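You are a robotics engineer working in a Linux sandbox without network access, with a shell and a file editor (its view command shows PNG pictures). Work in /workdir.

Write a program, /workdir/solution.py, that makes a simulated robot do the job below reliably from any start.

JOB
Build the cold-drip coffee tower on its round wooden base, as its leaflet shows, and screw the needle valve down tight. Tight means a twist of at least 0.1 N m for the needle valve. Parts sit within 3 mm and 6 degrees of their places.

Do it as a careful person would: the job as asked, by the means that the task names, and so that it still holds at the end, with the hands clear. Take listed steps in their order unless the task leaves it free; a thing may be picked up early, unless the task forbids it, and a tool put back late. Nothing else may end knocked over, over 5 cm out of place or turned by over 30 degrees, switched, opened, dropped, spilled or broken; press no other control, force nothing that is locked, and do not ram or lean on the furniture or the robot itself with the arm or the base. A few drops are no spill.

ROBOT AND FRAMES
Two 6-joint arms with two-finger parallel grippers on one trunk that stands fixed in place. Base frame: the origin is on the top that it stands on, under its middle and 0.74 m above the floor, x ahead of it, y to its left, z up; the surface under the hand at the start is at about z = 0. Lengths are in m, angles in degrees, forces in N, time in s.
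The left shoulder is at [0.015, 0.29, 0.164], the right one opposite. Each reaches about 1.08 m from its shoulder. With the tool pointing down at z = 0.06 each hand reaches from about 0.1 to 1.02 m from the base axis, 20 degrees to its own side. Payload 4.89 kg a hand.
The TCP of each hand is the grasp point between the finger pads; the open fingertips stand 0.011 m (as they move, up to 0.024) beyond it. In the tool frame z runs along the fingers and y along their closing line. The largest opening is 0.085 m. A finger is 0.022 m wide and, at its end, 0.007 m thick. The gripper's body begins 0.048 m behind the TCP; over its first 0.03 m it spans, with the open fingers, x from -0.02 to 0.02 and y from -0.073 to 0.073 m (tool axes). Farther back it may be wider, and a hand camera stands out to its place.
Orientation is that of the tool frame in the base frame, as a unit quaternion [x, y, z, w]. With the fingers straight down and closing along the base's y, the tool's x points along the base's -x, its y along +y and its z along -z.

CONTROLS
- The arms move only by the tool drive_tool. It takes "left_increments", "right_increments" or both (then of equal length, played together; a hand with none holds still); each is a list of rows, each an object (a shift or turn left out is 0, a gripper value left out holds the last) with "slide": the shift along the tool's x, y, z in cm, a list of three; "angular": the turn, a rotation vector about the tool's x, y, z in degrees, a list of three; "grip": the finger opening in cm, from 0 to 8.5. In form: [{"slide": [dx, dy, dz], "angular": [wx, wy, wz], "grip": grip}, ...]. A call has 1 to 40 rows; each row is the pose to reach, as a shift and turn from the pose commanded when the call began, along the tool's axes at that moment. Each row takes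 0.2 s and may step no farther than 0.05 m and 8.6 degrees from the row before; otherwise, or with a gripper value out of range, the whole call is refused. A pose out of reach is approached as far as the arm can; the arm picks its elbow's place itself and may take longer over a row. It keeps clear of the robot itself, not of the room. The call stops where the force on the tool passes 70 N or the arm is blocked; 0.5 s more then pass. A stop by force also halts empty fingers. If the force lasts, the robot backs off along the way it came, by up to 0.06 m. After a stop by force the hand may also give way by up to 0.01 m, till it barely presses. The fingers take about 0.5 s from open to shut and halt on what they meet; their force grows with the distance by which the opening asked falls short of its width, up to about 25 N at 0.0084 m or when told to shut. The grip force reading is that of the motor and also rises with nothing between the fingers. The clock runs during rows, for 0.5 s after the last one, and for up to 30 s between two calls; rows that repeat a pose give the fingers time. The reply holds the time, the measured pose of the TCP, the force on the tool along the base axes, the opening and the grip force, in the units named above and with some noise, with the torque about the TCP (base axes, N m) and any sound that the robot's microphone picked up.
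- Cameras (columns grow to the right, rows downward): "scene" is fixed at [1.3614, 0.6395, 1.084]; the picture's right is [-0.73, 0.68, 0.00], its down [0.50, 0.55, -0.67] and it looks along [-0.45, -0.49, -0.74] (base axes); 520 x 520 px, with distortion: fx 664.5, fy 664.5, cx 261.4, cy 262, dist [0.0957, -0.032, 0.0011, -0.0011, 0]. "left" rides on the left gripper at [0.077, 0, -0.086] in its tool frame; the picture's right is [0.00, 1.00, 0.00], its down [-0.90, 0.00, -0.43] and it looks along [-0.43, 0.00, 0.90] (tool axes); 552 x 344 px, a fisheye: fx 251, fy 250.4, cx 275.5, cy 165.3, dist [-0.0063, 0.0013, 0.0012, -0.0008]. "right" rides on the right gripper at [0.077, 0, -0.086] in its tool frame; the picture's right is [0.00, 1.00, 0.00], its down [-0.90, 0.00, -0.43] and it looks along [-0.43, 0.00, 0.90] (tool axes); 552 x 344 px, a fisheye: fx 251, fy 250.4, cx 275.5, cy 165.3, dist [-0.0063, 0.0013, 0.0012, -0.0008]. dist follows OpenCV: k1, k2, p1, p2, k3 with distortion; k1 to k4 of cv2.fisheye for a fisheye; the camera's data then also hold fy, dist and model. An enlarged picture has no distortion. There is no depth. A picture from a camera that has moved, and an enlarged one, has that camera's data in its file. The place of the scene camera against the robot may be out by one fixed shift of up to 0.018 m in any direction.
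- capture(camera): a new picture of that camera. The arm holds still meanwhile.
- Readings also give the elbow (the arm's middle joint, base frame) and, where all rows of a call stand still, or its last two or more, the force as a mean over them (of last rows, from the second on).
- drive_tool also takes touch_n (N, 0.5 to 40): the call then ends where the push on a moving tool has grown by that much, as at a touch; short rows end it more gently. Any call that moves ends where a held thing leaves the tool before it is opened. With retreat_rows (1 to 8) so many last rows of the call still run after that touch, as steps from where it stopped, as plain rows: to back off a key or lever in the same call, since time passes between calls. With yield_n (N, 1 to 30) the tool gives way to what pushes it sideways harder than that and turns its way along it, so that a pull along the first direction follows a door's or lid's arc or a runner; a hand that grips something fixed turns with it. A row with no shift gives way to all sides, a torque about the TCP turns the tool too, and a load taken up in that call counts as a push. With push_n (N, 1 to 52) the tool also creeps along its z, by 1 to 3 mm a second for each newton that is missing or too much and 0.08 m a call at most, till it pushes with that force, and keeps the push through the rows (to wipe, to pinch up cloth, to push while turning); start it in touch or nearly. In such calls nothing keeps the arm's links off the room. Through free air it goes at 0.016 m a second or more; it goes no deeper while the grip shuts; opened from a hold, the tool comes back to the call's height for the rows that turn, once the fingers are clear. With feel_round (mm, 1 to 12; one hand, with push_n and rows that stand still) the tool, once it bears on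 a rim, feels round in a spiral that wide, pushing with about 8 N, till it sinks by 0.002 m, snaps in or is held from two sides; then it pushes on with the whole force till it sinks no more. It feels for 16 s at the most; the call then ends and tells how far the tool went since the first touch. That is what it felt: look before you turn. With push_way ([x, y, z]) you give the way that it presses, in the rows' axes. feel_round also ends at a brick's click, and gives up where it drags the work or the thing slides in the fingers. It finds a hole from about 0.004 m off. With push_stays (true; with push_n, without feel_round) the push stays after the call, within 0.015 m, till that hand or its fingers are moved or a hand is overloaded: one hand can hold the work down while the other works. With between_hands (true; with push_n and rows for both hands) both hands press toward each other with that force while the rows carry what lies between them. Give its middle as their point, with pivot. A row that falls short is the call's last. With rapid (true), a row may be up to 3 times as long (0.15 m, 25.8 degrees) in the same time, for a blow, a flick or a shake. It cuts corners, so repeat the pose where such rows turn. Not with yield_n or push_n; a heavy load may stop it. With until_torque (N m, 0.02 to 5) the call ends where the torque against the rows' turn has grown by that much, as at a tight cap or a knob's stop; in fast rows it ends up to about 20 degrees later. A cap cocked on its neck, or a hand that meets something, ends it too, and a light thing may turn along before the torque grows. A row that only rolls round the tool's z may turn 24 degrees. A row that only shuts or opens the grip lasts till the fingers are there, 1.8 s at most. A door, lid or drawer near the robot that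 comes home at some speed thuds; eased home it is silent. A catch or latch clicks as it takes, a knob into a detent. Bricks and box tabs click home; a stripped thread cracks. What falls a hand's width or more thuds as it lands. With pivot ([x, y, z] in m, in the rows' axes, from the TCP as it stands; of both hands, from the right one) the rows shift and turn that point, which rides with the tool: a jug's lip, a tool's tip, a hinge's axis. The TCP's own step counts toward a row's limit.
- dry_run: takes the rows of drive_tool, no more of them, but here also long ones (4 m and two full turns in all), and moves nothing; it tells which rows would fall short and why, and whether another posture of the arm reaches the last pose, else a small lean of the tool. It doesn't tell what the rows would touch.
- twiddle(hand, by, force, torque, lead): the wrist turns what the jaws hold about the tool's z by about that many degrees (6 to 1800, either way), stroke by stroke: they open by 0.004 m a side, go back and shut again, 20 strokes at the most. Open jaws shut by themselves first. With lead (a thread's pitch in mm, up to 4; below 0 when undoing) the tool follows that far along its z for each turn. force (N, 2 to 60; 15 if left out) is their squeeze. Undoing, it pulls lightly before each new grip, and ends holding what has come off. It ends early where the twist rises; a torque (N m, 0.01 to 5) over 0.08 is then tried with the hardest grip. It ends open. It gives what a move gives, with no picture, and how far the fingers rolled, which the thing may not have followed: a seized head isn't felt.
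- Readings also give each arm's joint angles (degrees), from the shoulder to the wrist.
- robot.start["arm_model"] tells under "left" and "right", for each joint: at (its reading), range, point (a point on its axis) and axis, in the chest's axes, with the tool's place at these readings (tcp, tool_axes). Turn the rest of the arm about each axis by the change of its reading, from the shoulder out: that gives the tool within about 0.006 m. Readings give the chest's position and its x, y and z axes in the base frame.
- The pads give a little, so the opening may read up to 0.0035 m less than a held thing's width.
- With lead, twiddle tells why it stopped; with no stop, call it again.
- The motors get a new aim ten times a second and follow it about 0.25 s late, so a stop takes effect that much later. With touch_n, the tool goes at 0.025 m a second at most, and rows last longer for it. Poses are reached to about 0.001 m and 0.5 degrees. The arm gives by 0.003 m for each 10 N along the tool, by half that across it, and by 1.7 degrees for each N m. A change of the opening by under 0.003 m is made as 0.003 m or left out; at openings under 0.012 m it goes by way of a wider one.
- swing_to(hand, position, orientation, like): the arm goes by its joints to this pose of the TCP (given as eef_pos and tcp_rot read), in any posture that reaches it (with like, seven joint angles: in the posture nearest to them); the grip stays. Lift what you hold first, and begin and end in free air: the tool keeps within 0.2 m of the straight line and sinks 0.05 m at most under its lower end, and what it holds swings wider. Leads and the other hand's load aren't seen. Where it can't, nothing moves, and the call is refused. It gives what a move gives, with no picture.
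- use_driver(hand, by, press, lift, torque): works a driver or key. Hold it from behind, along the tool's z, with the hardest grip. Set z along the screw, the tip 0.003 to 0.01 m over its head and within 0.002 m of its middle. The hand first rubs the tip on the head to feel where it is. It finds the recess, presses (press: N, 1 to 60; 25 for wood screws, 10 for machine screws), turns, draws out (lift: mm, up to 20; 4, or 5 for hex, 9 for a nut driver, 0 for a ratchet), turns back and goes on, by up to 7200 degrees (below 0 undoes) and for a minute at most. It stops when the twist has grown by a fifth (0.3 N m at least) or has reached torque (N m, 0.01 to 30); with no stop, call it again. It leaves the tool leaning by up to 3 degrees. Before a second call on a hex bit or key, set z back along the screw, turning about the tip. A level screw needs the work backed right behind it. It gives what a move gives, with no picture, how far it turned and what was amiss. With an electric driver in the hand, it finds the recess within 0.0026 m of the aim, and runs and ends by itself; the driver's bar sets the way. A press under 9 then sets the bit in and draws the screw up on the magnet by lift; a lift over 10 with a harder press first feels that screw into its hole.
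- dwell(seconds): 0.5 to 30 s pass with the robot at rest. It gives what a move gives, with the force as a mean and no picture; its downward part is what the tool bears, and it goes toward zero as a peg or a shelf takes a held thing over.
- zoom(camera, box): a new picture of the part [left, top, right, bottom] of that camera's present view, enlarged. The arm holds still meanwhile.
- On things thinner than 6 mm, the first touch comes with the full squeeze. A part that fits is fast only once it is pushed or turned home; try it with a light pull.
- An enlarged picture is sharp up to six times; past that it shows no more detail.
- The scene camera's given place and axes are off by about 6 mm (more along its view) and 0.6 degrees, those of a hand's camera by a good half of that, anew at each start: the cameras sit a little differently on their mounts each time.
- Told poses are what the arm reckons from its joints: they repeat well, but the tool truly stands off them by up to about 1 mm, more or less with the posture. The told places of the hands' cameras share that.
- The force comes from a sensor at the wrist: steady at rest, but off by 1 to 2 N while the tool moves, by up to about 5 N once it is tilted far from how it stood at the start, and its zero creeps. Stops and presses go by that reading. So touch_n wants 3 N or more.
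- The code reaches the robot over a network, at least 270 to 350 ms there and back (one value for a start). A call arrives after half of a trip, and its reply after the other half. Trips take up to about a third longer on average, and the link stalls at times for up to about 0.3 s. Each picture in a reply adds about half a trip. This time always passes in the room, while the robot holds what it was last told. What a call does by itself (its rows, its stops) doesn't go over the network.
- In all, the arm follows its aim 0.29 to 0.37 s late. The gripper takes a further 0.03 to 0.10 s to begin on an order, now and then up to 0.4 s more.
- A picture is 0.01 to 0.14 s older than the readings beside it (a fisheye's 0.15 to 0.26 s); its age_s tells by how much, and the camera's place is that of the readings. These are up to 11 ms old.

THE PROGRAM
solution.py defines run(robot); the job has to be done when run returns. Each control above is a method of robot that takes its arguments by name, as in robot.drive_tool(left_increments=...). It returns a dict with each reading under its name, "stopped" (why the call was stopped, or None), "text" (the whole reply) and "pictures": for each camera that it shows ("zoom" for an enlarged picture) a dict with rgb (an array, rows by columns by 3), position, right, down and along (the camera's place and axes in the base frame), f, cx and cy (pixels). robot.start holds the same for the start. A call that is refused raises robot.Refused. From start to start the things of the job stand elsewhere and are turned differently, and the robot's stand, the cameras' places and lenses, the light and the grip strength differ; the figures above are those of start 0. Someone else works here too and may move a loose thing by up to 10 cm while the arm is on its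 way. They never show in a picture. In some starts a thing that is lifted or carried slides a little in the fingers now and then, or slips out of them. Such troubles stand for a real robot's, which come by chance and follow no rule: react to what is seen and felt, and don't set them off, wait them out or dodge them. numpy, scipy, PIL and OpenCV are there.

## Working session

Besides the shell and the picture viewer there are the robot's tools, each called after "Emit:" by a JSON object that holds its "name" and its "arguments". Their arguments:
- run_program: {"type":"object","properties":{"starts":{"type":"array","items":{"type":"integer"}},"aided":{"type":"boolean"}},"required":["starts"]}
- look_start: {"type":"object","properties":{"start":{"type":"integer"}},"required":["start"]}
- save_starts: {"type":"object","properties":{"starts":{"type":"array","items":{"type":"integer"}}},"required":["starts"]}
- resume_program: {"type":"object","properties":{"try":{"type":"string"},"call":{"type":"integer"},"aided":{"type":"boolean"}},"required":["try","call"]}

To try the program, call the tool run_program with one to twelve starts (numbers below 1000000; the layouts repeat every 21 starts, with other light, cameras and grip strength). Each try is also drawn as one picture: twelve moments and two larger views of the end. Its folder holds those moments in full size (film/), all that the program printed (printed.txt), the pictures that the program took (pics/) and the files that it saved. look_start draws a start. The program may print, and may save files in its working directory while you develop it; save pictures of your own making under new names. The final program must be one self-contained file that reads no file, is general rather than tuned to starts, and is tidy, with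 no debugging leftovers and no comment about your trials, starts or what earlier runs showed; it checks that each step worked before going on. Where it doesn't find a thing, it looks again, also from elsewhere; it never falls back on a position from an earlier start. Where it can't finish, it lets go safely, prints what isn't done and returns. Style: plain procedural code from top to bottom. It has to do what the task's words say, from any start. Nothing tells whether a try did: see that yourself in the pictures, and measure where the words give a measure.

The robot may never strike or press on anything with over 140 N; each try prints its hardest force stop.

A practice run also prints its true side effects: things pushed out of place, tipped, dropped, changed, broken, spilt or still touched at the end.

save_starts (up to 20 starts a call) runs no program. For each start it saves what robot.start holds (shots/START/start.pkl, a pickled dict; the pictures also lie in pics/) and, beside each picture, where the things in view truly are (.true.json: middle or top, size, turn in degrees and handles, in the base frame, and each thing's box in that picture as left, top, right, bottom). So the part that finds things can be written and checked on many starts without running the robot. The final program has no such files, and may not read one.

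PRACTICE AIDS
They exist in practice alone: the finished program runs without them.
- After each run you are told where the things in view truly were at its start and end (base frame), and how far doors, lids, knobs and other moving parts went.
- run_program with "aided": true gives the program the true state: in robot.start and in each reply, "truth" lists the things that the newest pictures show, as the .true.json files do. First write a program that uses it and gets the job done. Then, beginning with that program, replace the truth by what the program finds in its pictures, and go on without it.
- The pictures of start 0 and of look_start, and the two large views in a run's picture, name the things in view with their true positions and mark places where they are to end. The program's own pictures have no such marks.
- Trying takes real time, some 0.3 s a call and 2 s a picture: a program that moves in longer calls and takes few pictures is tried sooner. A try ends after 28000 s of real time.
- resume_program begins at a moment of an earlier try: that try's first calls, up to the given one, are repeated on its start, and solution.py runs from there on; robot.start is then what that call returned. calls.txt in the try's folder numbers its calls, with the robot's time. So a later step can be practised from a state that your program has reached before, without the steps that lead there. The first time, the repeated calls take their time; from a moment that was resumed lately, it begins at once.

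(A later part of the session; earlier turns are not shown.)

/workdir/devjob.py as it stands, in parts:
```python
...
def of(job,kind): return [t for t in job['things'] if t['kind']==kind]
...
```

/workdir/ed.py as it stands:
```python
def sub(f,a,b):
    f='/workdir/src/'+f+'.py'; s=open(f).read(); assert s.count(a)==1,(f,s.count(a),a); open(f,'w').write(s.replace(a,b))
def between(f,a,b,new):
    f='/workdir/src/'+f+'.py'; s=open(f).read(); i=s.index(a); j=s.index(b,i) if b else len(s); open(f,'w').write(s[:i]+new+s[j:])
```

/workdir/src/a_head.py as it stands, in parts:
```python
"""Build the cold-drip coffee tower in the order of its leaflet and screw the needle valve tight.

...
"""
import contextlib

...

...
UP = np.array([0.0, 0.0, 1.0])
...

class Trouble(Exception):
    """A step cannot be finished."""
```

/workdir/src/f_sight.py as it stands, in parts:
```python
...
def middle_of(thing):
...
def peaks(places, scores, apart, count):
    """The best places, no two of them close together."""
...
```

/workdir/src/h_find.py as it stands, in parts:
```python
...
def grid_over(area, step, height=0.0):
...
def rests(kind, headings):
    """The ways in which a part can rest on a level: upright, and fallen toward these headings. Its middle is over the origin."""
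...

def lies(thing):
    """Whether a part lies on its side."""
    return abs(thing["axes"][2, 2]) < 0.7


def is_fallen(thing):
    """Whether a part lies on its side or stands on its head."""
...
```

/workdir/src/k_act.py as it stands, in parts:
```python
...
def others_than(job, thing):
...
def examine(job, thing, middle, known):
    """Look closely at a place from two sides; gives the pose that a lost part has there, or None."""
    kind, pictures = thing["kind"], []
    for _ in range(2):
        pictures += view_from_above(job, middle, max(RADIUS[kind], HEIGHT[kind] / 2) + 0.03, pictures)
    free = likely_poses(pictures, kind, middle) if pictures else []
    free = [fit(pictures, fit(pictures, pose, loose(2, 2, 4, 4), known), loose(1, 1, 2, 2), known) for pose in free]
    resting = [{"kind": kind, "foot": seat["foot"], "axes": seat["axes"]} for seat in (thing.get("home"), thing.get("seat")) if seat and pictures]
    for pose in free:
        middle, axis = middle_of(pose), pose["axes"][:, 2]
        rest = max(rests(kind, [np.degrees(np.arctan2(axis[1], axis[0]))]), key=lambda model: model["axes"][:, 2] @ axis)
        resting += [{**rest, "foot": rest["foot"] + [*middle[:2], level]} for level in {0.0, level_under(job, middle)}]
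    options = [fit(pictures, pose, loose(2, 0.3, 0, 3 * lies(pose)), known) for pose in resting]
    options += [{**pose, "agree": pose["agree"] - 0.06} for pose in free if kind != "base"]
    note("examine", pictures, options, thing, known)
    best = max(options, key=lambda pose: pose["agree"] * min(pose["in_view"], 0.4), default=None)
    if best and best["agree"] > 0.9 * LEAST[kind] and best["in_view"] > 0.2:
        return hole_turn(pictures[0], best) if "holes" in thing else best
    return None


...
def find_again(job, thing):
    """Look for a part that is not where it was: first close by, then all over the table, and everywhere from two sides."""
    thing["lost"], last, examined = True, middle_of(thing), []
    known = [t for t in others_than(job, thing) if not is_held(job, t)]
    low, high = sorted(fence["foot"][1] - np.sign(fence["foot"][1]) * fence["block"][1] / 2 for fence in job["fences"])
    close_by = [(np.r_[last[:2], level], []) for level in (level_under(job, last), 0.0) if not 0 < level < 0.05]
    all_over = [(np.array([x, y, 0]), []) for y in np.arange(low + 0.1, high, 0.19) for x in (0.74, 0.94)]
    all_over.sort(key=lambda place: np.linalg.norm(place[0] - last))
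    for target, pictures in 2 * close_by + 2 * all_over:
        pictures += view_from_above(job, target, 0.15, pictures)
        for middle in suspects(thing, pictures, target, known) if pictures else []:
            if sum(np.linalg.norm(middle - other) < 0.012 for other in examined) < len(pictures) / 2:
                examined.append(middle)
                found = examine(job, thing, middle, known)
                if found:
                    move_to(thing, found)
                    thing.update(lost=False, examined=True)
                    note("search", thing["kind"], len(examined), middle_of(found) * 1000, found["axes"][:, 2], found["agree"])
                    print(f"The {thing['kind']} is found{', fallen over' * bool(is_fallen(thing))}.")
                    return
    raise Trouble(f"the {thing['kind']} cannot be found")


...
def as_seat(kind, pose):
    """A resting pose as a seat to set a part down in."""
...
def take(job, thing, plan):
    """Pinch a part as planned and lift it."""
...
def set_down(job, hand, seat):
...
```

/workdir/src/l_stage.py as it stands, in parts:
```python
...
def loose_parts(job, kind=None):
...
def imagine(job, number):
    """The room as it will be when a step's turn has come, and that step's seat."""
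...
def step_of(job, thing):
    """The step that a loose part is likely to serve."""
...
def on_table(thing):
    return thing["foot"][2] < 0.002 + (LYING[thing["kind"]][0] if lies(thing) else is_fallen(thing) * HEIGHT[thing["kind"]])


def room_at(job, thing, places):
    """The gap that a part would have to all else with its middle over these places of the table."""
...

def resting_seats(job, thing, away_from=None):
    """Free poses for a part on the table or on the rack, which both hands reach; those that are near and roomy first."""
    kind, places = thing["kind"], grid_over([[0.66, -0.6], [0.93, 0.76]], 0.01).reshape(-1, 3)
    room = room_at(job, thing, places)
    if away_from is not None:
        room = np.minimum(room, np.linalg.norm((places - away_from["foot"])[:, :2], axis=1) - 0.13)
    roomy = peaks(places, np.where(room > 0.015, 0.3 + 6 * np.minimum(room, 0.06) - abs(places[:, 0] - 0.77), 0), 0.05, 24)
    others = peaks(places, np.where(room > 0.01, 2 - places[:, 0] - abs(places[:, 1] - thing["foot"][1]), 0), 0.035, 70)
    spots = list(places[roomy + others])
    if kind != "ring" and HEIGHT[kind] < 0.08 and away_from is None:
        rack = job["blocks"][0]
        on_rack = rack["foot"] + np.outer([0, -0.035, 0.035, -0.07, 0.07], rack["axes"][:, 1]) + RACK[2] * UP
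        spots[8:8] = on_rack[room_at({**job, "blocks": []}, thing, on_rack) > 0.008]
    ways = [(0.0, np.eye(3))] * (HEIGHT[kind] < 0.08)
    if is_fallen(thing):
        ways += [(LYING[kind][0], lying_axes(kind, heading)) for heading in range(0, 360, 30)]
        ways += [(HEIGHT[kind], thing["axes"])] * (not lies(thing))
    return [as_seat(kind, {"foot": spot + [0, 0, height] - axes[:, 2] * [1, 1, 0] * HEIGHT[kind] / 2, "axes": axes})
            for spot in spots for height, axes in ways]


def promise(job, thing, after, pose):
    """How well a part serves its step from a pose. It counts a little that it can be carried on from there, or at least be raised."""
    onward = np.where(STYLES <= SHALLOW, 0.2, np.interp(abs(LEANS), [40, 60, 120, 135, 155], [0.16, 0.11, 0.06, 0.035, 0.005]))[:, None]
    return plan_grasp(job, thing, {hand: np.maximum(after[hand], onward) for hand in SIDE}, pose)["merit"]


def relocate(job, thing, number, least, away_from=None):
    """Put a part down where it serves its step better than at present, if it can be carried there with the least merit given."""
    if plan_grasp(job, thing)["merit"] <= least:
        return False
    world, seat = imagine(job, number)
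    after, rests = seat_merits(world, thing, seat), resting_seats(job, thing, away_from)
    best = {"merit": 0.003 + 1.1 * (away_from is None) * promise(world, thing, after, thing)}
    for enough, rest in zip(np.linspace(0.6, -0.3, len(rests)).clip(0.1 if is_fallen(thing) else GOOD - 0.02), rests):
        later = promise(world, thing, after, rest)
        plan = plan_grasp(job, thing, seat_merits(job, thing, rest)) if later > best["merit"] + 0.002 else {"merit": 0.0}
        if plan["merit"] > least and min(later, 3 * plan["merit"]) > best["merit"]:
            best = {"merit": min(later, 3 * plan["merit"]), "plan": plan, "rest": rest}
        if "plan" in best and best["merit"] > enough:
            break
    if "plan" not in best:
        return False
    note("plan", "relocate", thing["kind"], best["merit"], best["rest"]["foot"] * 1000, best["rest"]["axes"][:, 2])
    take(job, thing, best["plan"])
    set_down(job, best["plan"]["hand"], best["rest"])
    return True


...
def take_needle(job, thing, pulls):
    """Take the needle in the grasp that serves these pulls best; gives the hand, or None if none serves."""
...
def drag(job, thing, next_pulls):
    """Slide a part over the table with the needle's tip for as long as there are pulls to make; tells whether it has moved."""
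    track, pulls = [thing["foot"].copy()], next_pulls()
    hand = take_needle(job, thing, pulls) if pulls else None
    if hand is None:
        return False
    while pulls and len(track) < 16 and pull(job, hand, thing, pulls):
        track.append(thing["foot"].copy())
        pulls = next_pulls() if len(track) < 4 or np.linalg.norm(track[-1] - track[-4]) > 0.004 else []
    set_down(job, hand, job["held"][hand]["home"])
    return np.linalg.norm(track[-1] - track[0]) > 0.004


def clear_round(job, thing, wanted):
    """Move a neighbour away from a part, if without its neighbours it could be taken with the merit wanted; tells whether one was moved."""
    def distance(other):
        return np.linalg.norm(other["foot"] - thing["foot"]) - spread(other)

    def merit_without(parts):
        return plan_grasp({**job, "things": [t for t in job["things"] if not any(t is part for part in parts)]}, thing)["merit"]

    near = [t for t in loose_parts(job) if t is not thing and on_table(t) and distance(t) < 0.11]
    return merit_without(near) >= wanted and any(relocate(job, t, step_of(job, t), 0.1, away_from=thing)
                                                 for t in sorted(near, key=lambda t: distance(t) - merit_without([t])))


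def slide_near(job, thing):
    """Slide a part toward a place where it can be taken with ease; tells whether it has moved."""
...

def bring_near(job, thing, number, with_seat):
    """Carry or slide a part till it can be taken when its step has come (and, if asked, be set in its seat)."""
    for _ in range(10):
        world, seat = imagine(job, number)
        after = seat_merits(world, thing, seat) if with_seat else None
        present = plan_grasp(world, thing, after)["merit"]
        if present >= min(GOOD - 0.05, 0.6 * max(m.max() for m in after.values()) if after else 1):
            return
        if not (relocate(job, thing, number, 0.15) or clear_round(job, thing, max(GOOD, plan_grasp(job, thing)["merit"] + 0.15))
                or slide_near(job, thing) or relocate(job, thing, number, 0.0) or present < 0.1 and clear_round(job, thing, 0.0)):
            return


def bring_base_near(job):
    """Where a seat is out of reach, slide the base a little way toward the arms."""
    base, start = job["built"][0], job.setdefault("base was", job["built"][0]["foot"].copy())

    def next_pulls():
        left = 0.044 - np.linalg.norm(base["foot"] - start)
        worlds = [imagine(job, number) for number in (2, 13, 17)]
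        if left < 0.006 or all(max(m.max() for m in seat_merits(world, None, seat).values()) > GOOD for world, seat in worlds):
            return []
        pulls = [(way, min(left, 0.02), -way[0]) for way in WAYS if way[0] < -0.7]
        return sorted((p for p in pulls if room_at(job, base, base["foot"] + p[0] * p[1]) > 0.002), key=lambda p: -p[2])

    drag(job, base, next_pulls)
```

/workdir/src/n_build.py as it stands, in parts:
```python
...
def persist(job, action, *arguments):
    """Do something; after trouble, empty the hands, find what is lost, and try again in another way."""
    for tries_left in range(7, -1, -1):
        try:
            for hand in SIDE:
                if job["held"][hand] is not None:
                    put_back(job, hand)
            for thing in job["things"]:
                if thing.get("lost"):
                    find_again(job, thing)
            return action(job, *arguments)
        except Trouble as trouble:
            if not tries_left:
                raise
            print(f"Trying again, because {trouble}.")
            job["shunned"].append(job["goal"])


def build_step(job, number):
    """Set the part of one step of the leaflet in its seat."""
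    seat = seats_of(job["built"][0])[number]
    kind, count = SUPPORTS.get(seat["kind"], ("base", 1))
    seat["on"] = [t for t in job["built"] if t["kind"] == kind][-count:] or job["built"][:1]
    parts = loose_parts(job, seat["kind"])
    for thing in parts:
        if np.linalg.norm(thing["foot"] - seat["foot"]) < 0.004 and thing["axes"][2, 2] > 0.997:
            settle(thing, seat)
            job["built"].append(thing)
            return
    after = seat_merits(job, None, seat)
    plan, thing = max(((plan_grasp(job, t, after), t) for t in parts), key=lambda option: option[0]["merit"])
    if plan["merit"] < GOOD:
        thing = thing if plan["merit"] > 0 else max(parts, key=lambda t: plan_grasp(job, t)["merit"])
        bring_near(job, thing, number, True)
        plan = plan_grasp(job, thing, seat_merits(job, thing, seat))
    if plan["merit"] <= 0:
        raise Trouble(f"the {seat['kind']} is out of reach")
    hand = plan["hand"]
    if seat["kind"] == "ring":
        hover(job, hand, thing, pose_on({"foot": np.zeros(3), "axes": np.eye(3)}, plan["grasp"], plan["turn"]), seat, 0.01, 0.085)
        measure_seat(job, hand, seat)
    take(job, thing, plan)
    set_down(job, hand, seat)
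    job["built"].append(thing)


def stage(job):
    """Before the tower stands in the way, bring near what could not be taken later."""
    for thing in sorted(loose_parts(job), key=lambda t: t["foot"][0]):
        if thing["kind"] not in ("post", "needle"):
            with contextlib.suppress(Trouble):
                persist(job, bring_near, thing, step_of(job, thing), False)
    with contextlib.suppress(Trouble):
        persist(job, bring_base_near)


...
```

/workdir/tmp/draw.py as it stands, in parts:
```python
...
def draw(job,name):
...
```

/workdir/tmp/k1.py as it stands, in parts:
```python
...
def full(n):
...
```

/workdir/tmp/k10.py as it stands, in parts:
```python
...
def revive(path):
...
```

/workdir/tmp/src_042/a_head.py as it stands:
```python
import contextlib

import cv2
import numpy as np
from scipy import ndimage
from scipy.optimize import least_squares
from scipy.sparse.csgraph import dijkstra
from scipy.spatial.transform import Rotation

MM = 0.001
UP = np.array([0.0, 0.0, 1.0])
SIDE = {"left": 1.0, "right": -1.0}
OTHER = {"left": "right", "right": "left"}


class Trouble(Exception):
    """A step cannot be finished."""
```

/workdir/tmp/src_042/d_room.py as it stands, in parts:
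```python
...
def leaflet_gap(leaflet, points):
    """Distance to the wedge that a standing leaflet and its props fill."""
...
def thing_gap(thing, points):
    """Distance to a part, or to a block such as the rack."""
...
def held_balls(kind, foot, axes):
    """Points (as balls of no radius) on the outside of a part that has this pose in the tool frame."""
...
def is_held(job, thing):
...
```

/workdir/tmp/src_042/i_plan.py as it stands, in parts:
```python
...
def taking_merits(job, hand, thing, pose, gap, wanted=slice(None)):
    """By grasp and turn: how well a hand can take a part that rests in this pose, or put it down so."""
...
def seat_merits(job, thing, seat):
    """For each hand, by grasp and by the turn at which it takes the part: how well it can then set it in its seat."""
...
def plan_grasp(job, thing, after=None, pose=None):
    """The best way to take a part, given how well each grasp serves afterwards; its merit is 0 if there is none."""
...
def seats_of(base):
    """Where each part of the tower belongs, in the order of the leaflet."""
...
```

View /workdir/tmp/d0.png

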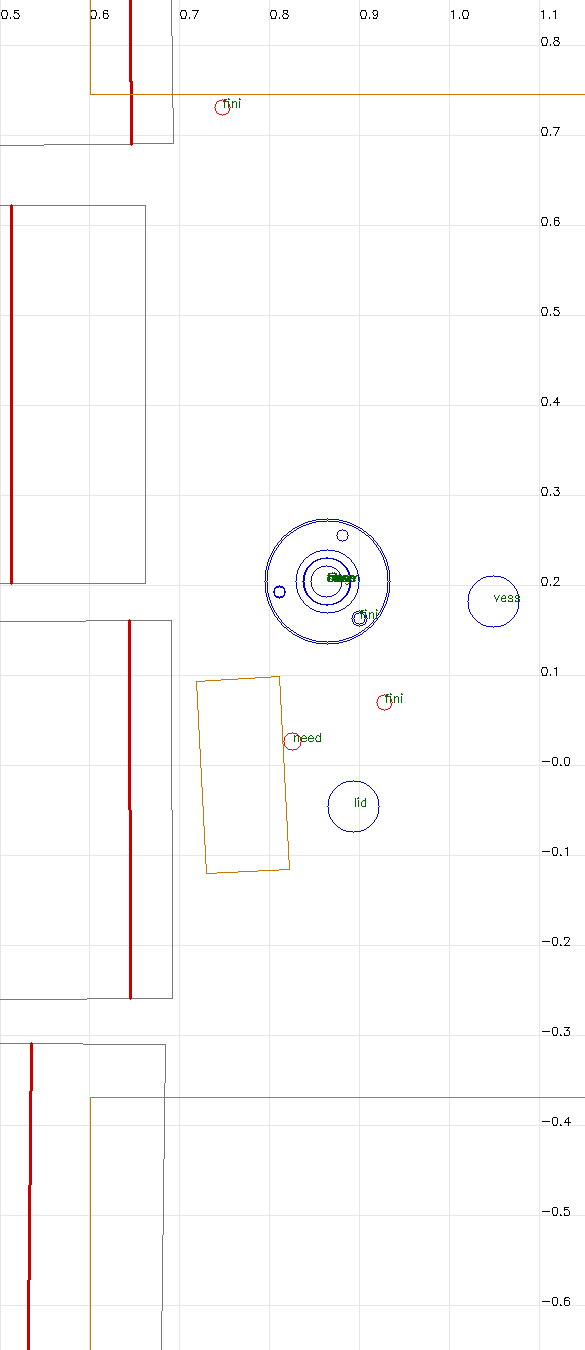

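View /workdir/runs/044_start22/film/11_1072s.png

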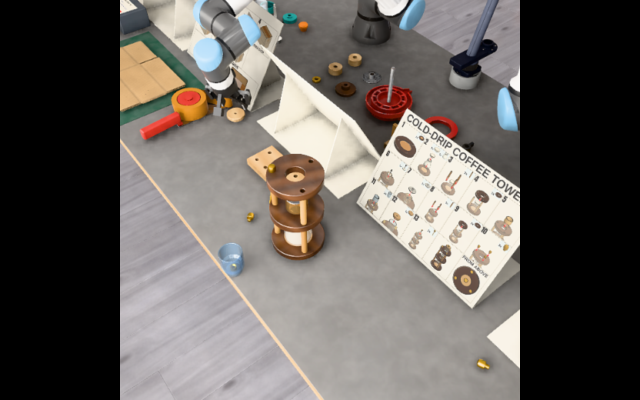

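```bash
cd /workdir && cat tmp/s1.py; python3 tmp/s1.py 2>&1 | tail -70; nproc; cat tmp/sum.py
```

```text
import glob,re,numpy as np
for f in sorted(glob.glob('runs/0[34]*/log.txt')):
    if f<'runs/034': continue
    L=open(f).read().split('\n'); out=[]; n=0
    for i,l in enumerate(L):
        m=re.match(r'\s+\d+ hold (\w+) agree ([\d.]+) view [\d.]+ d=\[(.*?)\] rot=\[(.*?)\]',l)
        if l.startswith('plan take'): n+=1
        if m:
            d=np.array(m[3].split(),float); r=np.array(m[4].split(),float)
            if (np.linalg.norm(d)>4 and m[1] not in('needle',)) or abs(d[2])>3.5 or np.hypot(*r[:2])>5: out.append(f'#{n} slid {m[1]} {d.round().astype(int)} {np.hypot(*r[:2]):.0f}deg')
        if 'slipped' in l and not l.startswith(' File'): out.append(f"#{n} SLIP {re.search('the (\w+) has',l)[1]}")
    if out: print(f[5:-8],n,out)
/workdir/tmp/s1.py:11: SyntaxWarning: invalid escape sequence '\w'
  if 'slipped' in l and not l.startswith(' File'): out.append(f"#{n} SLIP {re.search('the (\w+) has',l)[1]}")
034_start15 4 ['#4 slid needle [ 6 -4  0] 5deg']
035_start1 30 ['#3 SLIP needle']
035_start15 26 ['#4 slid vessel [ 0  0 -4] 0deg', '#13 slid chamber [-1  0 -4] 1deg']
035_start8 30 ['#22 slid finial [ 1 -1  0] 6deg']
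036_start11 27 ['#2 slid needle [ 2 -9  1] 7deg', '#12 SLIP sieve', '#13 SLIP sieve', '#19 slid ring [ 1  3 -6] 1deg', '#25 slid vessel [-2  0 -4] 1deg']
036_start13 23 ['#3 slid needle [-4  1 -4] 2deg', '#19 SLIP finial', '#22 SLIP finial', '#23 slid finial [ 1 -1 -5] 0deg']
036_start18 27 ['#8 slid funnel [ 0  0 -1] 6deg']
036_start19 28 ['#28 slid needle [-7 -5  2] 5deg']
036_start8 32 ['#12 slid sieve [1 2 0] 5deg']
040_start13 18 ['#2 SLIP finial']
040_start17 24 ['#11 slid chamber [-2 -1 -4] 0deg', '#13 slid sieve [ 0  0 -4] 1deg', '#13 SLIP sieve', '#21 SLIP vessel']
040_start6 23 ['#1 slid needle [7 0 3] 6deg']
040_start9 23 ['#20 slid vessel [ 0 -2 -4] 1deg']
042_start12 23 ['#3 SLIP carafe']
042_start13 23 ['#21 slid vessel [-3  1 -6] 1deg', '#23 slid needle [ 3 -3 -4] 1deg']
042_start2 21 ['#14 SLIP ring']
042_start4 20 ['#9 slid filter [ 3 -2 -2] 4deg']
042_start7 23 ['#1 SLIP chamber', '#19 slid vessel [ 0 -1 -4] 0deg', '#21 SLIP lid']
044_start22 23 ['#3 SLIP needle', '#19 SLIP finial', '#22 SLIP finial']
044_start36 28 ['#8 slid funnel [0 0 2] 10deg']
044_start39 26 ['#3 SLIP needle', '#4 slid needle [ 1 -2  4] 2deg']
044_start40 32 ['#13 SLIP chamber', '#14 slid chamber [  0   2 -11] 8deg', '#15 slid chamber [ 3 -5  0] 9deg', '#23 SLIP finial', '#25 SLIP finial', '#30 slid vessel [-1 -1 -4] 1deg']
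2
import sys,re
for f in sys.argv[1:]:
    out=''
    for l in open(f):
        l=l.strip()
        if l.startswith('L '): out+='\n'+l.split(' base')[0]+': '
        elif l.startswith('plan pull'): w=l.split(); out+=f"p-{w[2][:4]}{w[3][0].upper()}{float(w[4].strip('[]')):.1f} "
        elif l.startswith('plan relocate'): w=l.split(); out+=f"R-{w[2][:4]}{w[3]} "
        elif l.startswith('take'): out+='('+l[5:]+') '
        else: out+='| '+l[:70]+' '
    print(out)
```

```bash
cd /workdir && cat src/a_head.py | tail -14 && cat > tmp/p2.py <<'E'
import sys; sys.path.insert(0,'/workdir')
from ed import *
sub('l_stage','''    return thing["foot"][2] < 0.002 + (LYING[thing["kind"]][0] if lies(thing) else is_fallen(thing) * HEIGHT[thing["kind"]])
''','''    rest = nearest_rest(thing)
    return thing["foot"][2] < rest["foot"][2] + 0.004 and thing["axes"][:, 2] @ rest["axes"][:, 2] > 0.97
''')
sub('h_find','''def lies(thing):
''','''def nearest_rest(thing):
    """The way of resting on a level that is most like a part's pose."""
    axis = thing["axes"][:, 2]
    return max(rests(thing["kind"], [np.degrees(np.arctan2(axis[1], axis[0]))]), key=lambda model: model["axes"][:, 2] @ axis)


def lies(thing):
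''')
sub('k_act','''        middle, axis = middle_of(pose), pose["axes"][:, 2]
        rest = max(rests(kind, [np.degrees(np.arctan2(axis[1], axis[0]))]), key=lambda model: model["axes"][:, 2] @ axis)
''','''        middle, rest = middle_of(pose), nearest_rest(pose)
''')
between('l_stage','def resting_seats','def promise','''def resting_seats(job, thing, away_from=None):
    """Free poses for a part on the table or on the rack, which both hands reach; those that are near and roomy first."""
    kind, places = thing["kind"], grid_over([[0.66, -0.6], [0.93, 0.76]], 0.01).reshape(-1, 3)
    room = room_at(job, thing, places)
    if away_from is not None:
        room = np.minimum(room, np.linalg.norm((places - away_from["foot"])[:, :2], axis=1) - 0.13)
    inland = np.min([thing_gap(fence, places) for fence in job["fences"]], 0).clip(0, 0.2)
    roomy = peaks(places, np.where(room > 0.015, 0.2 + 6 * np.minimum(room, 0.06) - abs(places[:, 0] - 0.77) + inland, 0), 0.05, 24)
    others = peaks(places, np.where(room > 0.01, 2 - places[:, 0] - abs(places[:, 1] - thing["foot"][1]), 0), 0.035, 70)
    spots = list(places[roomy + others])
    if kind != "ring" and HEIGHT[kind] < 0.08 and away_from is None:
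        rack = job["blocks"][0]
        on_rack = rack["foot"] + np.outer([0, -0.035, 0.035, -0.07, 0.07], rack["axes"][:, 1]) + RACK[2] * UP
        spots[8:8] = on_rack[room_at({**job, "blocks": []}, thing, on_rack) > 0.008]
    ways = [way for way in rests(kind, range(0, 360 * int(is_fallen(thing)), 30))
            if lies(way) or HEIGHT[kind] < 0.08 and not (lies(thing) and is_fallen(way))]
    return [as_seat(kind, {**way, "foot": spot + way["foot"]}) for spot in spots for way in ways]


''')
sub('l_stage','''def relocate(job, thing, number, least, away_from=None):
    """Put a part down where it serves its step better than at present, if it can be carried there with the least merit given."""
    if plan_grasp(job, thing)["merit"] <= least:
        return False
    world, seat = imagine(job, number)
''','''def relocate(job, thing, world, seat, least, away_from=None):
    """Put a part down where it serves its seat better than at present, if it can be carried there with the least merit given."""
    if plan_grasp(job, thing)["merit"] <= least:
        return False
''')
sub('l_stage','''any(relocate(job, t, step_of(job, t), 0.1, away_from=thing)''','''any(relocate(job, t, *imagine(job, step_of(job, t)), 0.1, away_from=thing)''')
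between('l_stage','def bring_near','def bring_base_near','''def widen(job, thing):
    """Move a fence back a little from a part that has rolled up to it; tells whether there was one."""
    near = [fence for fence in job["fences"] if thing_gap(fence, middle_of(thing)[None])[0] < 0.1]
    for fence in near:
        fence["foot"][1] += 0.04 * np.sign(fence["foot"][1])
    return bool(near)


def bring_near(job, thing, world, seat, with_seat):
    """Carry or slide a part till it can be taken in the room as it will be (and, if asked, be set in its seat)."""
    for _ in range(10):
        after = seat_merits(world, thing, seat) if with_seat else None
        present = plan_grasp(world, thing, after)["merit"]
        if present >= min(GOOD - 0.05, 0.6 * max(m.max() for m in after.values()) if after else 1):
            return
        if not (relocate(job, thing, world, seat, 0.15) or clear_round(job, thing, max(GOOD, plan_grasp(job, thing)["merit"] + 0.15))
                or slide_near(job, thing) or relocate(job, thing, world, seat, 0.0)
                or present < 0.1 and (widen(job, thing) or clear_round(job, thing, 0.0))):
            return


def rack_needle(job):
    """Stand the needle back in the rack if it has been dropped."""
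    needle = loose_parts(job, "needle")[0]
    if np.linalg.norm(needle["foot"] - needle["home"]["foot"]) > 0.008:
        bring_near(job, needle, job, needle["home"], True)
        plan = plan_grasp(job, needle, seat_merits(job, needle, needle["home"]))
        if plan["merit"] > 0:
            take(job, needle, plan)
            set_down(job, plan["hand"], needle["home"])


''')
sub('l_stage','''    hand = take_needle(job, thing, pulls) if pulls else None
    if hand is None:
        return False
''','''    if not pulls:
        return False
    rack_needle(job)
    hand = take_needle(job, thing, pulls)
    if hand is None:
        return False
''')
sub('n_build','bring_near(job, thing, number, True)','bring_near(job, thing, job, seat, True)')
sub('n_build','''persist(job, bring_near, thing, step_of(job, thing), False)
    with contextlib.suppress(Trouble):
        persist(job, bring_base_near)
''','''persist(job, bring_near, thing, *imagine(job, step_of(job, thing)), False)
    for action in (bring_base_near, rack_needle):
        with contextlib.suppress(Trouble):
            persist(job, action)
''')
sub('k_act','2 * close_by + 2 * all_over','2 * close_by + 3 * all_over')
sub('k_act','''    raise Trouble(f"the {thing['kind']} cannot be found")''','''    raise Missing(f"the {thing['kind']} cannot be found")''')
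sub('o_run','''    except Trouble as trouble:
        undone''','''    except (Trouble, Missing) as trouble:
        undone''')
sub('o_run','''        except Trouble as trouble:
            print(f"The {hand}''','''        except (Trouble, Missing) as trouble:
            print(f"The {hand}''')
E
python3 tmp/p2.py; grep -n "class Trouble" -A3 src/*.py; cat tmp/r1.py | head -30
```

```text
from scipy import ndimage
from scipy.optimize import least_squares
from scipy.sparse.csgraph import dijkstra
from scipy.spatial.transform import Rotation

MM = 0.001
UP = np.array([0.0, 0.0, 1.0])
SIDE = {"left": 1.0, "right": -1.0}
OTHER = {"left": "right", "right": "left"}


class Trouble(Exception):
    """A step cannot be finished."""

src/a_head.py:22:class Trouble(Exception):
src/a_head.py-23-    """A step cannot be finished."""
src/a_head.py-24-
from devvis import *
import sys,glob
def world(n):
    f=sorted(glob.glob(f'runs/*_start{n}/job004[26].pkl'))
    if f: job=pickle.load(open(f[-1],'rb'))
    else:
        M,th,rack,L=pickle.load(open(f'tmp/found{n}.pkl','rb')); job=dict(held={'left':None,'right':None},things=th,leaflets=L,blocks=[rack])
    PARK=np.insert(joints_for('left',np.array([0.42,0.62,0.46]),tool_axes(0,0))[0],2,0)
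    job['now']={'left_joint angles':PARK,'right_joint angles':PARK}
    return job
if __name__=='__main__':
  for n in map(int,sys.argv[1:]):
    job=world(n); print(n,[ (l['foot'][:2].round(3).tolist()) for l in job['leaflets']]); th=job['things']; job['things']=[]; job['blocks']=[]
    H,L=[a.ravel() for a in np.meshgrid(np.arange(0,360,10.),np.arange(-70,71,5.))]; A=tool_axes(H,L)
    for z in (0.015,0.05,0.10,0.13):
        row=[]
        for y in np.arange(-0.5,0.71,0.1):
            lo,hi=0.7,1.2
            while hi-lo>0.004:
                x=(lo+hi)/2; P=np.array([x,y,z])-A[:,:,2]*0.02
                ok=any((ease(job,h,P,A,0.03,(0,))>0).any() for h in SIDE)
                lo,hi=(x,hi) if ok else (lo,x)
            row.append(lo)
        print(z,' '.join(f'{v:.3f}' for v in row))
```

```bash
cd /workdir && cat >> src/a_head.py <<'E'

class Missing(Exception):
    """A part is nowhere to be seen."""

E
cat > tmp/p3.py <<'E'
import sys; sys.path.insert(0,'/workdir')
from ed import *
sub('l_stage','''    ways = [way for way in rests(kind, range(0, 360 * int(is_fallen(thing)), 30))
            if lies(way) or HEIGHT[kind] < 0.08 and not (lies(thing) and is_fallen(way))]
''','''    slender = HEIGHT[kind] > 0.08
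    headings = range(0, 360, 30) if is_fallen(thing) or slender and is_held(job, thing) else []
    ways = [way for way in rests(kind, headings) if lies(way) or not (slender or lies(thing) and is_fallen(way))]
''')
E
python3 tmp/p3.py; tail -12 src/a_head.py; head -5 src/b_arm.py
cat > tmp/g1.py <<'E'
"""states before each step, per layout (offline)"""
from k1 import *
os.makedirs('tmp/st',exist_ok=True)
def dump(job,name): pickle.dump({k:v for k,v in job.items() if k!='robot'},open(f'tmp/st/{name}.pkl','wb'))
for n in map(int,sys.argv[1:]):
    job=full(n); t0=time.time(); print('L',n,'base',flush=True); nd=of(job,'needle')[0]; dump(job,f'{n}_start')
    try:
        stage(job)
        for number in range(len(STEPS)):
            dump(job,f'{n}_{number}'); persist(job,build_step,number)
    except Exception: traceback.print_exc(limit=-3,file=sys.stdout)
    print('   built',len(job['built'])-1,'calls',job['robot'].n,'cpu',round(time.time()-t0),flush=True)
E
sed -i '1a import os' tmp/g1.py
(./py tmp/g1.py 0 2 4 6 8 10 12 14 16 18 > tmp/g1a.txt 2>&1 &) ; (./py tmp/g1.py 1 3 5 7 9 11 13 15 17 19 > tmp/g1b.txt 2>&1 &); sleep 60; python3 tmp/sum.py tmp/g1a.txt tmp/g1b.txt
```

```text
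UP = np.array([0.0, 0.0, 1.0])
SIDE = {"left": 1.0, "right": -1.0}
OTHER = {"left": "right", "right": "left"}


class Trouble(Exception):
    """A step cannot be finished."""


class Missing(Exception):
    """A part is nowhere to be seen."""


# ---------------------------------------------------------------- the arms

JOINT_LIMITS = np.array([[-100, 100], [-60, 105], [14, 155], [-60, 265], [15, 165], [-172, 172]], float)
CAMERA_IN_TOOL = np.array([0.077, 0.0, -0.086])

L 0: p-funnR0.9 p-funnR0.9 p-funnR0.9 | built 19 calls 351 cpu 18 
L 2: p-sievR0.8 p-sievR0.9 p-sievR0.9 | built 19 calls 353 cpu 18 
L 4: p-lidR1.0 | built 19 calls 334 cpu 16 
L 6: 

L 1: R-fini0.48 (finial left m=0.21 lean -95) R-fini0.9 p-sievR0.4 p-sievR0.1 p-sievR0.6 p-sievR0.4 R-siev0.89 (needle left m=0.15 lean -45) p-vessL0.4 R-vess0.98 R-fini0.76 R-lid0.65 | built 19 calls 464 cpu 39 
L 3: R-vess0.95 p-lidR1.0 p-lidR1.0 | built 19 calls 351 cpu 18 
L 5: 
```

```bash
cd /workdir && cat > tmp/g2.py <<'E'
"""offline random drops: g2.py scenario first last"""
from k10 import *
import io,contextlib
from draw import draw
NUM={'carafe':[0],'funnel':[1],'ring':[5,12],'chamber':[6],'filter':[7],'sieve':[8],'finial':[13,14,15],'vessel':[16],'lid':[17],'needle':[18],'hook':['start']}
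def make(sc,seed):
    R=np.random.default_rng(seed); n=seed%20; number=R.choice(NUM[sc]); job=revive(f'tmp/st/{n}_{number}.pkl'); kind='needle' if sc=='hook' else sc
    parts=loose_parts(job,kind); thing=parts[R.integers(len(parts))]
    if sc=='hook':
        far=sorted(loose_parts(job),key=lambda t:-t['foot'][0])[:3]; goal=far[R.integers(3)]['foot']-[0.03,0,0]; t=R.uniform(0.1,1); h=0.06
    else:
        number=int(number); goal=job['built'][0]['foot']; t=R.uniform()**1.5; h=0.03+t*STEPS[number][1]*MM
    at=middle_of(thing)*(1-t)+goal*t; sigma=(0.012+0.15*h)*(1.5 if kind=='finial' else 1)
    for k in range(500):
        mid=np.r_[at[:2]+R.normal(0,sigma*(1+k/50),2),0]; heading=R.uniform(0,360)
        if sc=='hook' and R.uniform()<0.6: heading=R.normal(180,40)
        W=rests(kind,[heading]); u=R.uniform()
        way=W[-1] if kind=='needle' else (W[2] if u<0.85 else W[1] if u<0.92 else W[0]) if kind=='finial' else W[-1] if u<0.6 else W[0]
        thing['foot'],thing['axes']=mid+way['foot'],way['axes']
        pts=held_balls(kind,thing['foot'],thing['axes'])[:,:3]
        if mid[0]<1.11 and min(thing_gap(o,pts).min() for o in others_than(job,thing))>0.001 and min(leaflet_gap(l,pts).min() for l in job['leaflets'])>0.001: break
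    return job,thing,number
def trial(sc,seed,verbose=False):
    job,thing,number=make(sc,seed); was=f"{sc} {seed} L{seed%20} at {(middle_of(thing)[:2]*1000).round()} axis {thing['axes'][:,2].round(1)} base {(job['built'][0]['foot'][:2]*1000).round()}"
    if verbose: draw(job,'tmp/d0.png')
    out=io.StringIO(); t0=time.time(); ok=True
    with contextlib.redirect_stdout(out):
        try:
            if sc=='hook': stage(job); [persist(job,build_step,k) for k in range(len(STEPS))]
            else: [persist(job,build_step,k) for k in range(number,16 if sc=='finial' else number+1)]
        except Trouble as e: ok=False; print('FAIL',e)
        except Exception: ok=False; traceback.print_exc(limit=-3,file=sys.stdout)
    s=''
    for l in out.getvalue().split('\n'):
        l=l.strip(); w=l.split()
        if l.startswith('plan pull'): s+=f"p-{w[2][:4]}{float(w[4].strip('[]')):.1f} "
        elif l.startswith('plan relocate'): s+=f"R-{w[2][:4]}{w[3]} "
        elif l.startswith('take'): s+=f'({w[1][:4]} {w[3][2:]}) '
        elif l and 'Trying again, because the' not in l: s+='| '+l[:90]+' '
    print('ok  ' if ok else 'BAD ',was,f'{time.time()-t0:.0f}s',s,flush=True)
    if verbose: print(out.getvalue()); draw(job,'tmp/d1.png')
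    return job
if __name__=='__main__':
    for sc in sys.argv[1].split(','):
        if len(sys.argv)==3: trial(sc,int(sys.argv[2]),True)
        else:
            for seed in range(*map(int,sys.argv[2:])): trial(sc,seed)
E
sleep 200; python3 tmp/sum.py tmp/g1a.txt tmp/g1b.txt | cut -c1-260
```

```text
L 0: p-funnR0.9 p-funnR0.9 p-funnR0.9 | built 19 calls 351 cpu 18 
L 2: p-sievR0.8 p-sievR0.9 p-sievR0.9 | built 19 calls 353 cpu 18 
L 4: p-lidR1.0 | built 19 calls 334 cpu 16 
L 6: p-funnL1.0 R-filt0.49 (filter right m=0.16 lean -20) p-sievR0.9 p-sievR0.9 p-sievR0.4 p-sievR0.8 p-sievR-0.0 p-sievL0.7 p-sievL0.9 p-sievL0.9 | built 19 calls 439 cpu 28 
L 8: R-lid0.67 R-vess0.82 (needle right m=0.08 lean 35) p-finiR0.1 p-finiR0.3 p-finiR0.6 p-finiR0.6 p-finiR0.6 R-fini0.88 R-fini0.92 | built 19 calls 421 cpu 29 
L 10: p-sievR0.9 p-sievR0.9 p-sievR0.9 R-fini0.9 R-fini0.66 R-lid0.64 | built 19 calls 391 cpu 23 
L 12: p-funnL0.9 p-chamR0.8 p-chamR1.0 | built 19 calls 367 cpu 16 
L 14: R-siev0.95 p-funnR1.0 p-funnR1.0 p-filtR0.7 p-filtR0.7 | built 19 calls 387 cpu 18 
L 16: p-finiL1.0 p-finiL1.0 p-finiL1.0 R-fini0.88 p-finiR0.9 p-finiR1.0 p-finiR1.0 p-finiR1.0 R-vess0.95 p-lidR0.9 R-siev0.84 R-fini0.84 R-lid0.39 | built 19 calls 495 cpu 32 
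L 18: R-fini0.88 R-fini0.68 (finial left m=0.23 lean 5) p-lidL0.5 p-lidL0.9 R-lid0.62 (needle left m=0.25 lean -15) p-funnL0.3 p-funnL0.9 p-funnL1.0 p-funnL1.0 R-siev0.8 | built 19 calls 442 cpu 23 

L 1: R-fini0.48 (finial left m=0.21 lean -95) R-fini0.9 p-sievR0.4 p-sievR0.1 p-sievR0.6 p-sievR0.4 R-siev0.89 (needle left m=0.15 lean -45) p-vessL0.4 R-vess0.98 R-fini0.76 R-lid0.65 | built 19 calls 464 cpu 39 
L 3: R-vess0.95 p-lidR1.0 p-lidR1.0 | built 19 calls 351 cpu 18 
L 5: p-sievL0.9 p-sievL0.9 | built 19 calls 340 cpu 15 
L 7: R-cham0.98 p-sievR0.9 p-sievR0.9 | built 19 calls 357 cpu 18 
L 9: p-sievR0.9 p-sievR0.9 p-sievR0.9 p-sievR0.9 R-siev0.93 p-lidL0.9 | built 19 calls 391 cpu 22 
L 11: p-finiR0.9 p-finiR1.0 p-finiR1.0 p-baseL1.0 R-siev0.89 R-fini0.86 | built 19 calls 405 cpu 19 
L 13: p-finiR0.9 p-finiR0.9 p-finiR1.0 R-fini0.88 p-finiR0.5 p-finiR0.7 p-finiR0.7 p-finiR0.8 p-finiR0.8 | built 19 calls 427 cpu 21 
L 15: p-finiL1.0 p-finiL0.9 p-finiL0.9 p-finiL0.9 R-fini0.75 (finial left m=0.25 lean -25) (needle left m=0.03 lean -30) p-vessL0.2 p-vessL1.0 R-vess0.57 p-filtL0.6 p-filtL0.8 R-lid0.46 | built 19 calls 457 cpu 29 
L 17: p-lidR1.0 p-lidR1.0 R-cham0.98 p-filtR0.5 p-filtR0.6 p-filtR0.6 | built 19 calls 397 cpu 19 
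L 19: R-fini0.88 p-filtL0.9 p-filtL0.9 R-filt0.77 p-funnL0.9 p-funnL1.0 p-sievR0.4 p-sievR0.9 p-sievR0.9 p-sievR0.9 p-sievR1.0 p-sievR1.0 R-fini0.82 R-fini0.36 (finial right m=0.15 lean -95) | built 19 calls 496 cpu 43 
```

```bash
cd /workdir && (./py tmp/g2.py finial 0 100 > tmp/g2a.txt 2>&1 &) ; (./py tmp/g2.py needle,vessel,lid,filter,chamber,sieve,carafe 0 30 > tmp/g2b.txt 2>&1 &); sleep 570; for f in tmp/g2a.txt tmp/g2b.txt; do awk '{print $1,$2}' $f | sort | uniq -c; grep BAD $f | cut -c6-220; done
```

```text
     30 ok finial
      1 BAD lid
     20 BAD needle
      5 BAD vessel
      1 ok filter
     29 ok lid
     10 ok needle
     25 ok vessel
needle 0 L0 at [ 719. -110.] axis [1.  0.  0.1] base [797. -26.] 5s | FAIL the needle is out of reach 
needle 1 L1 at [840. 132.] axis [ 0.9 -0.3  0.1] base [864. 206.] 4s | FAIL the needle is out of reach 
needle 5 L5 at [744. -61.] axis [-0.2  1.   0.1] base [827. -12.] 5s | FAIL the needle is out of reach 
needle 6 L6 at [ 818. -208.] axis [-0.7  0.7  0.1] base [800. -33.] 5s | FAIL the needle is out of reach 
needle 7 L7 at [744. -79.] axis [ 0.4 -0.9  0.1] base [821. -10.] 5s | FAIL the needle is out of reach 
needle 8 L8 at [784.  86.] axis [-0.   1.   0.1] base [860. 177.] 5s | FAIL the needle is out of reach 
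needle 9 L9 at [887. 198.] axis [ 0.2 -1.   0.1] base [761. 189.] 4s | FAIL the needle is out of reach 
needle 10 L10 at [765. 138.] axis [ 0.8 -0.6  0.1] base [873. 154.] 4s | FAIL the needle is out of reach 
needle 11 L11 at [ 749. -112.] axis [-1.   0.2  0.1] base [942.  13.] 3s | FAIL the needle is out of reach 
needle 15 L15 at [691. 203.] axis [0.5 0.9 0.1] base [794. 225.] 4s | FAIL the needle is out of reach 
needle 16 L16 at [808.  77.] axis [ 0.3 -0.9  0.1] base [871. 141.] 4s | FAIL the needle is out of reach 
needle 18 L18 at [780.  54.] axis [0.9 0.5 0.1] base [871. 141.] 4s | FAIL the needle is out of reach 
needle 19 L19 at [768.  49.] axis [-1.  -0.2  0.1] base [866. 125.] 5s | FAIL the needle is out of reach 
needle 21 L1 at [903.  91.] axis [0.8 0.5 0.1] base [864. 206.] 3s | FAIL the needle is out of reach 
needle 22 L2 at [ 718. -104.] axis [-1.  -0.1  0.1] base [827. -34.] 5s | FAIL the needle is out of reach 
needle 23 L3 at [702. -40.] axis [0.2 1.  0.1] base [819. -10.] 6s | FAIL the needle is out of reach 
needle 24 L4 at [745. -25.] axis [-0.4  0.9  0.1] base [827.  24.] 5s | FAIL the needle is out of reach 
needle 26 L6 at [ 673. -105.] axis [-0.2 -1.   0.1] base [800. -33.] 5s | FAIL the needle is out of reach 
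needle 28 L8 at [848. 261.] axis [1.  0.1 0.1] base [860. 177.] 3s | FAIL the needle is out of reach 
needle 29 L9 at [837.  57.] axis [ 0.4 -0.9  0.1] base [761. 189.] 4s | FAIL the needle is out of reach 
vessel 1 L1 at [923. 484.] axis [ 0.9 -0.3  0. ] base [864. 206.] 14s R-vess0.58 | Trying again, because no clear way for the left hand. R-vess0.58 | Trying again, because no clear way for the left hand. R-vess0.58 
vessel 9 L9 at [901. 157.] axis [ 0.2 -1.   0. ] base [761. 189.] 48s p-vess0.6 p-vess0.6 p-vess0.6 p-vess0.5 p-vess1.0 p-vess-0.0 p-vess0.7 p-vess0.8 p-vess0.6 R-vess0.54 | Trying again, because no clear way for th
vessel 15 L15 at [854.  87.] axis [1.  0.3 0. ] base [794. 225.] 7s | FAIL the vessel is out of reach 
vessel 19 L19 at [889.  17.] axis [0.9 0.4 0. ] base [866. 125.] 6s | FAIL the vessel is out of reach 
vessel 24 L4 at [941.  46.] axis [-1. -0.  0.] base [827.  24.] 18s | FAIL the vessel is out of reach 
lid 9 L9 at [810. 101.] axis [0. 0. 1.] base [761. 189.] 15s | FAIL the lid is out of reach 
```

```bash
cd /workdir && pkill -f g2.py; tail -3 tmp/g2a.txt | cut -c1-250; awk '{for(i=1;i<=NF;i++) if($i ~ /^[0-9]+s$/) printf "%s ",$i}' tmp/g2a.txt; echo; grep '^ok   needle' tmp/g2b.txt | cut -c1-200; cat > tmp/g3.py <<'E'
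from g2 import *
job,thing,number=make('needle',0)
seat=seats_of(job['built'][0])[18]
for name,s in(('lid',seat),('rack',thing['home'])):
    A=seat_merits(job,thing,s)
    for st in range(4):
        print(name,st,[(int(l),round(float(max(A[h][k,0] for h in SIDE)),1)) for k,l in enumerate(LEANS) if STYLES[k]==st and max(A[h][k,0] for h in SIDE)>0 and l%10==0])
for h in SIDE:
    T=taking_merits(job,h,thing,thing,0.007).max(1); print(h,[(int(l),int(s),round(float(t),1)) for l,s,t in zip(LEANS,STYLES,T) if t>0 and s>=2 and l%10==0])
E
./py tmp/g3.py
```

```text
ok   finial 27 L7 at [ 730. -374.] axis [ 0.9 -0.4  0. ] base [821. -10.] 2s 
ok   finial 28 L8 at [858.  83.] axis [1.  0.3 0. ] base [860. 177.] 8s p-fini0.7 p-fini0.5 p-fini0.7 p-fini0.2 p-fini0.5 p-fini0.9 p-fini0.9 p-fini0.9 p-fini0.9 p-fini0.9 R-fini0.54 (fini 0.24) 
ok   finial 29 L9 at [826.  -1.] axis [1.  0.1 0. ] base [761. 189.] 11s p-fini1.0 p-fini1.0 p-fini1.0 R-fini0.48 
91s 18s 7s 12s 11s 1s 131s 7s 8s 12s 3s 3s 1s 7s 2s 6s 17s 6s 16s 42s 15s 6s 1s 87s 1s 7s 14s 2s 8s 11s 
ok   needle 2 L2 at [ 763. -131.] axis [-0.8  0.6  0.1] base [827. -34.] 68s R-need0.03 (need 0.01) 
ok   needle 3 L3 at [ 765. -148.] axis [-0.4  0.9  0.1] base [819. -10.] 12s R-need0.58 
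ok   needle 4 L4 at [700.  -6.] axis [-0.6 -0.8  0.1] base [827.  24.] 78s R-need0.04 (need 0.01) 
ok   needle 12 L12 at [745. -83.] axis [-1.   0.1  0.1] base [822.   5.] 4s R-need0.63 | Trying again, because no clear way for the left hand. R-need0.63 | Trying again, because no clear way for the l
ok   needle 13 L13 at [662.  59.] axis [-0.1  1.   0.1] base [814.  42.] 0s 
ok   needle 14 L14 at [777. -61.] axis [ 0.6 -0.8  0.1] base [843.  39.] 0s 
ok   needle 17 L17 at [ 798. -147.] axis [0.9 0.5 0.1] base [820. -10.] 9s R-need0.5 (need 0.17) 
ok   needle 20 L0 at [ 767. -104.] axis [ 0.8 -0.6  0.1] base [797. -26.] 1s 
ok   needle 25 L5 at [ 786. -104.] axis [ 0.9 -0.4  0.1] base [827. -12.] 1s 
ok   needle 27 L7 at [ 827. -164.] axis [ 0.8 -0.6  0.1] base [821. -10.] 0s 
lid 0 [(-80, 0.5), (-70, 0.5), (-60, 0.5), (-50, 0.5), (-40, 0.5), (-30, 0.5), (-20, 0.5), (20, 0.4), (30, 0.3), (40, 0.2), (50, 0.2), (60, 0.2), (70, 0.1), (80, 0.1)]
lid 1 [(-80, 0.6), (-70, 0.9), (-60, 0.9), (-50, 0.9), (-40, 0.9), (-30, 0.9), (-20, 0.9), (20, 0.7), (30, 0.6), (40, 0.5), (50, 0.4), (60, 0.3), (70, 0.2), (80, 0.1)]
lid 2 [(-80, 0.6), (-70, 1.0), (-60, 0.5), (60, 0.2), (70, 0.3), (80, 0.2)]
lid 3 [(-80, 0.6), (80, 0.2)]
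rack 0 [(-80, 0.0), (-70, 0.8), (-60, 1.0), (-50, 1.0), (-40, 1.0), (-30, 1.0), (-20, 1.0), (-10, 1.0), (0, 0.8), (10, 0.9), (20, 0.8), (30, 0.7), (40, 0.5), (50, 0.4), (60, 0.4), (70, 0.2)]
rack 1 [(-80, 0.1), (-70, 0.8), (-60, 1.0), (-50, 1.0), (-40, 1.0), (-30, 1.0), (-20, 1.0), (-10, 1.0), (0, 0.8), (10, 0.9), (20, 0.8), (30, 0.7), (40, 0.5), (50, 0.4), (60, 0.4), (70, 0.2)]
rack 2 [(-80, 0.2), (-70, 0.8), (-60, 1.0), (-50, 1.0), (-40, 1.0), (40, 0.5), (50, 0.4), (60, 0.4), (70, 0.2)]
rack 3 [(-80, 0.1), (-70, 0.9), (-60, 1.0), (-50, 1.0), (-40, 1.0), (40, 0.5), (50, 0.4), (60, 0.4), (70, 0.2)]
left []
right []
```

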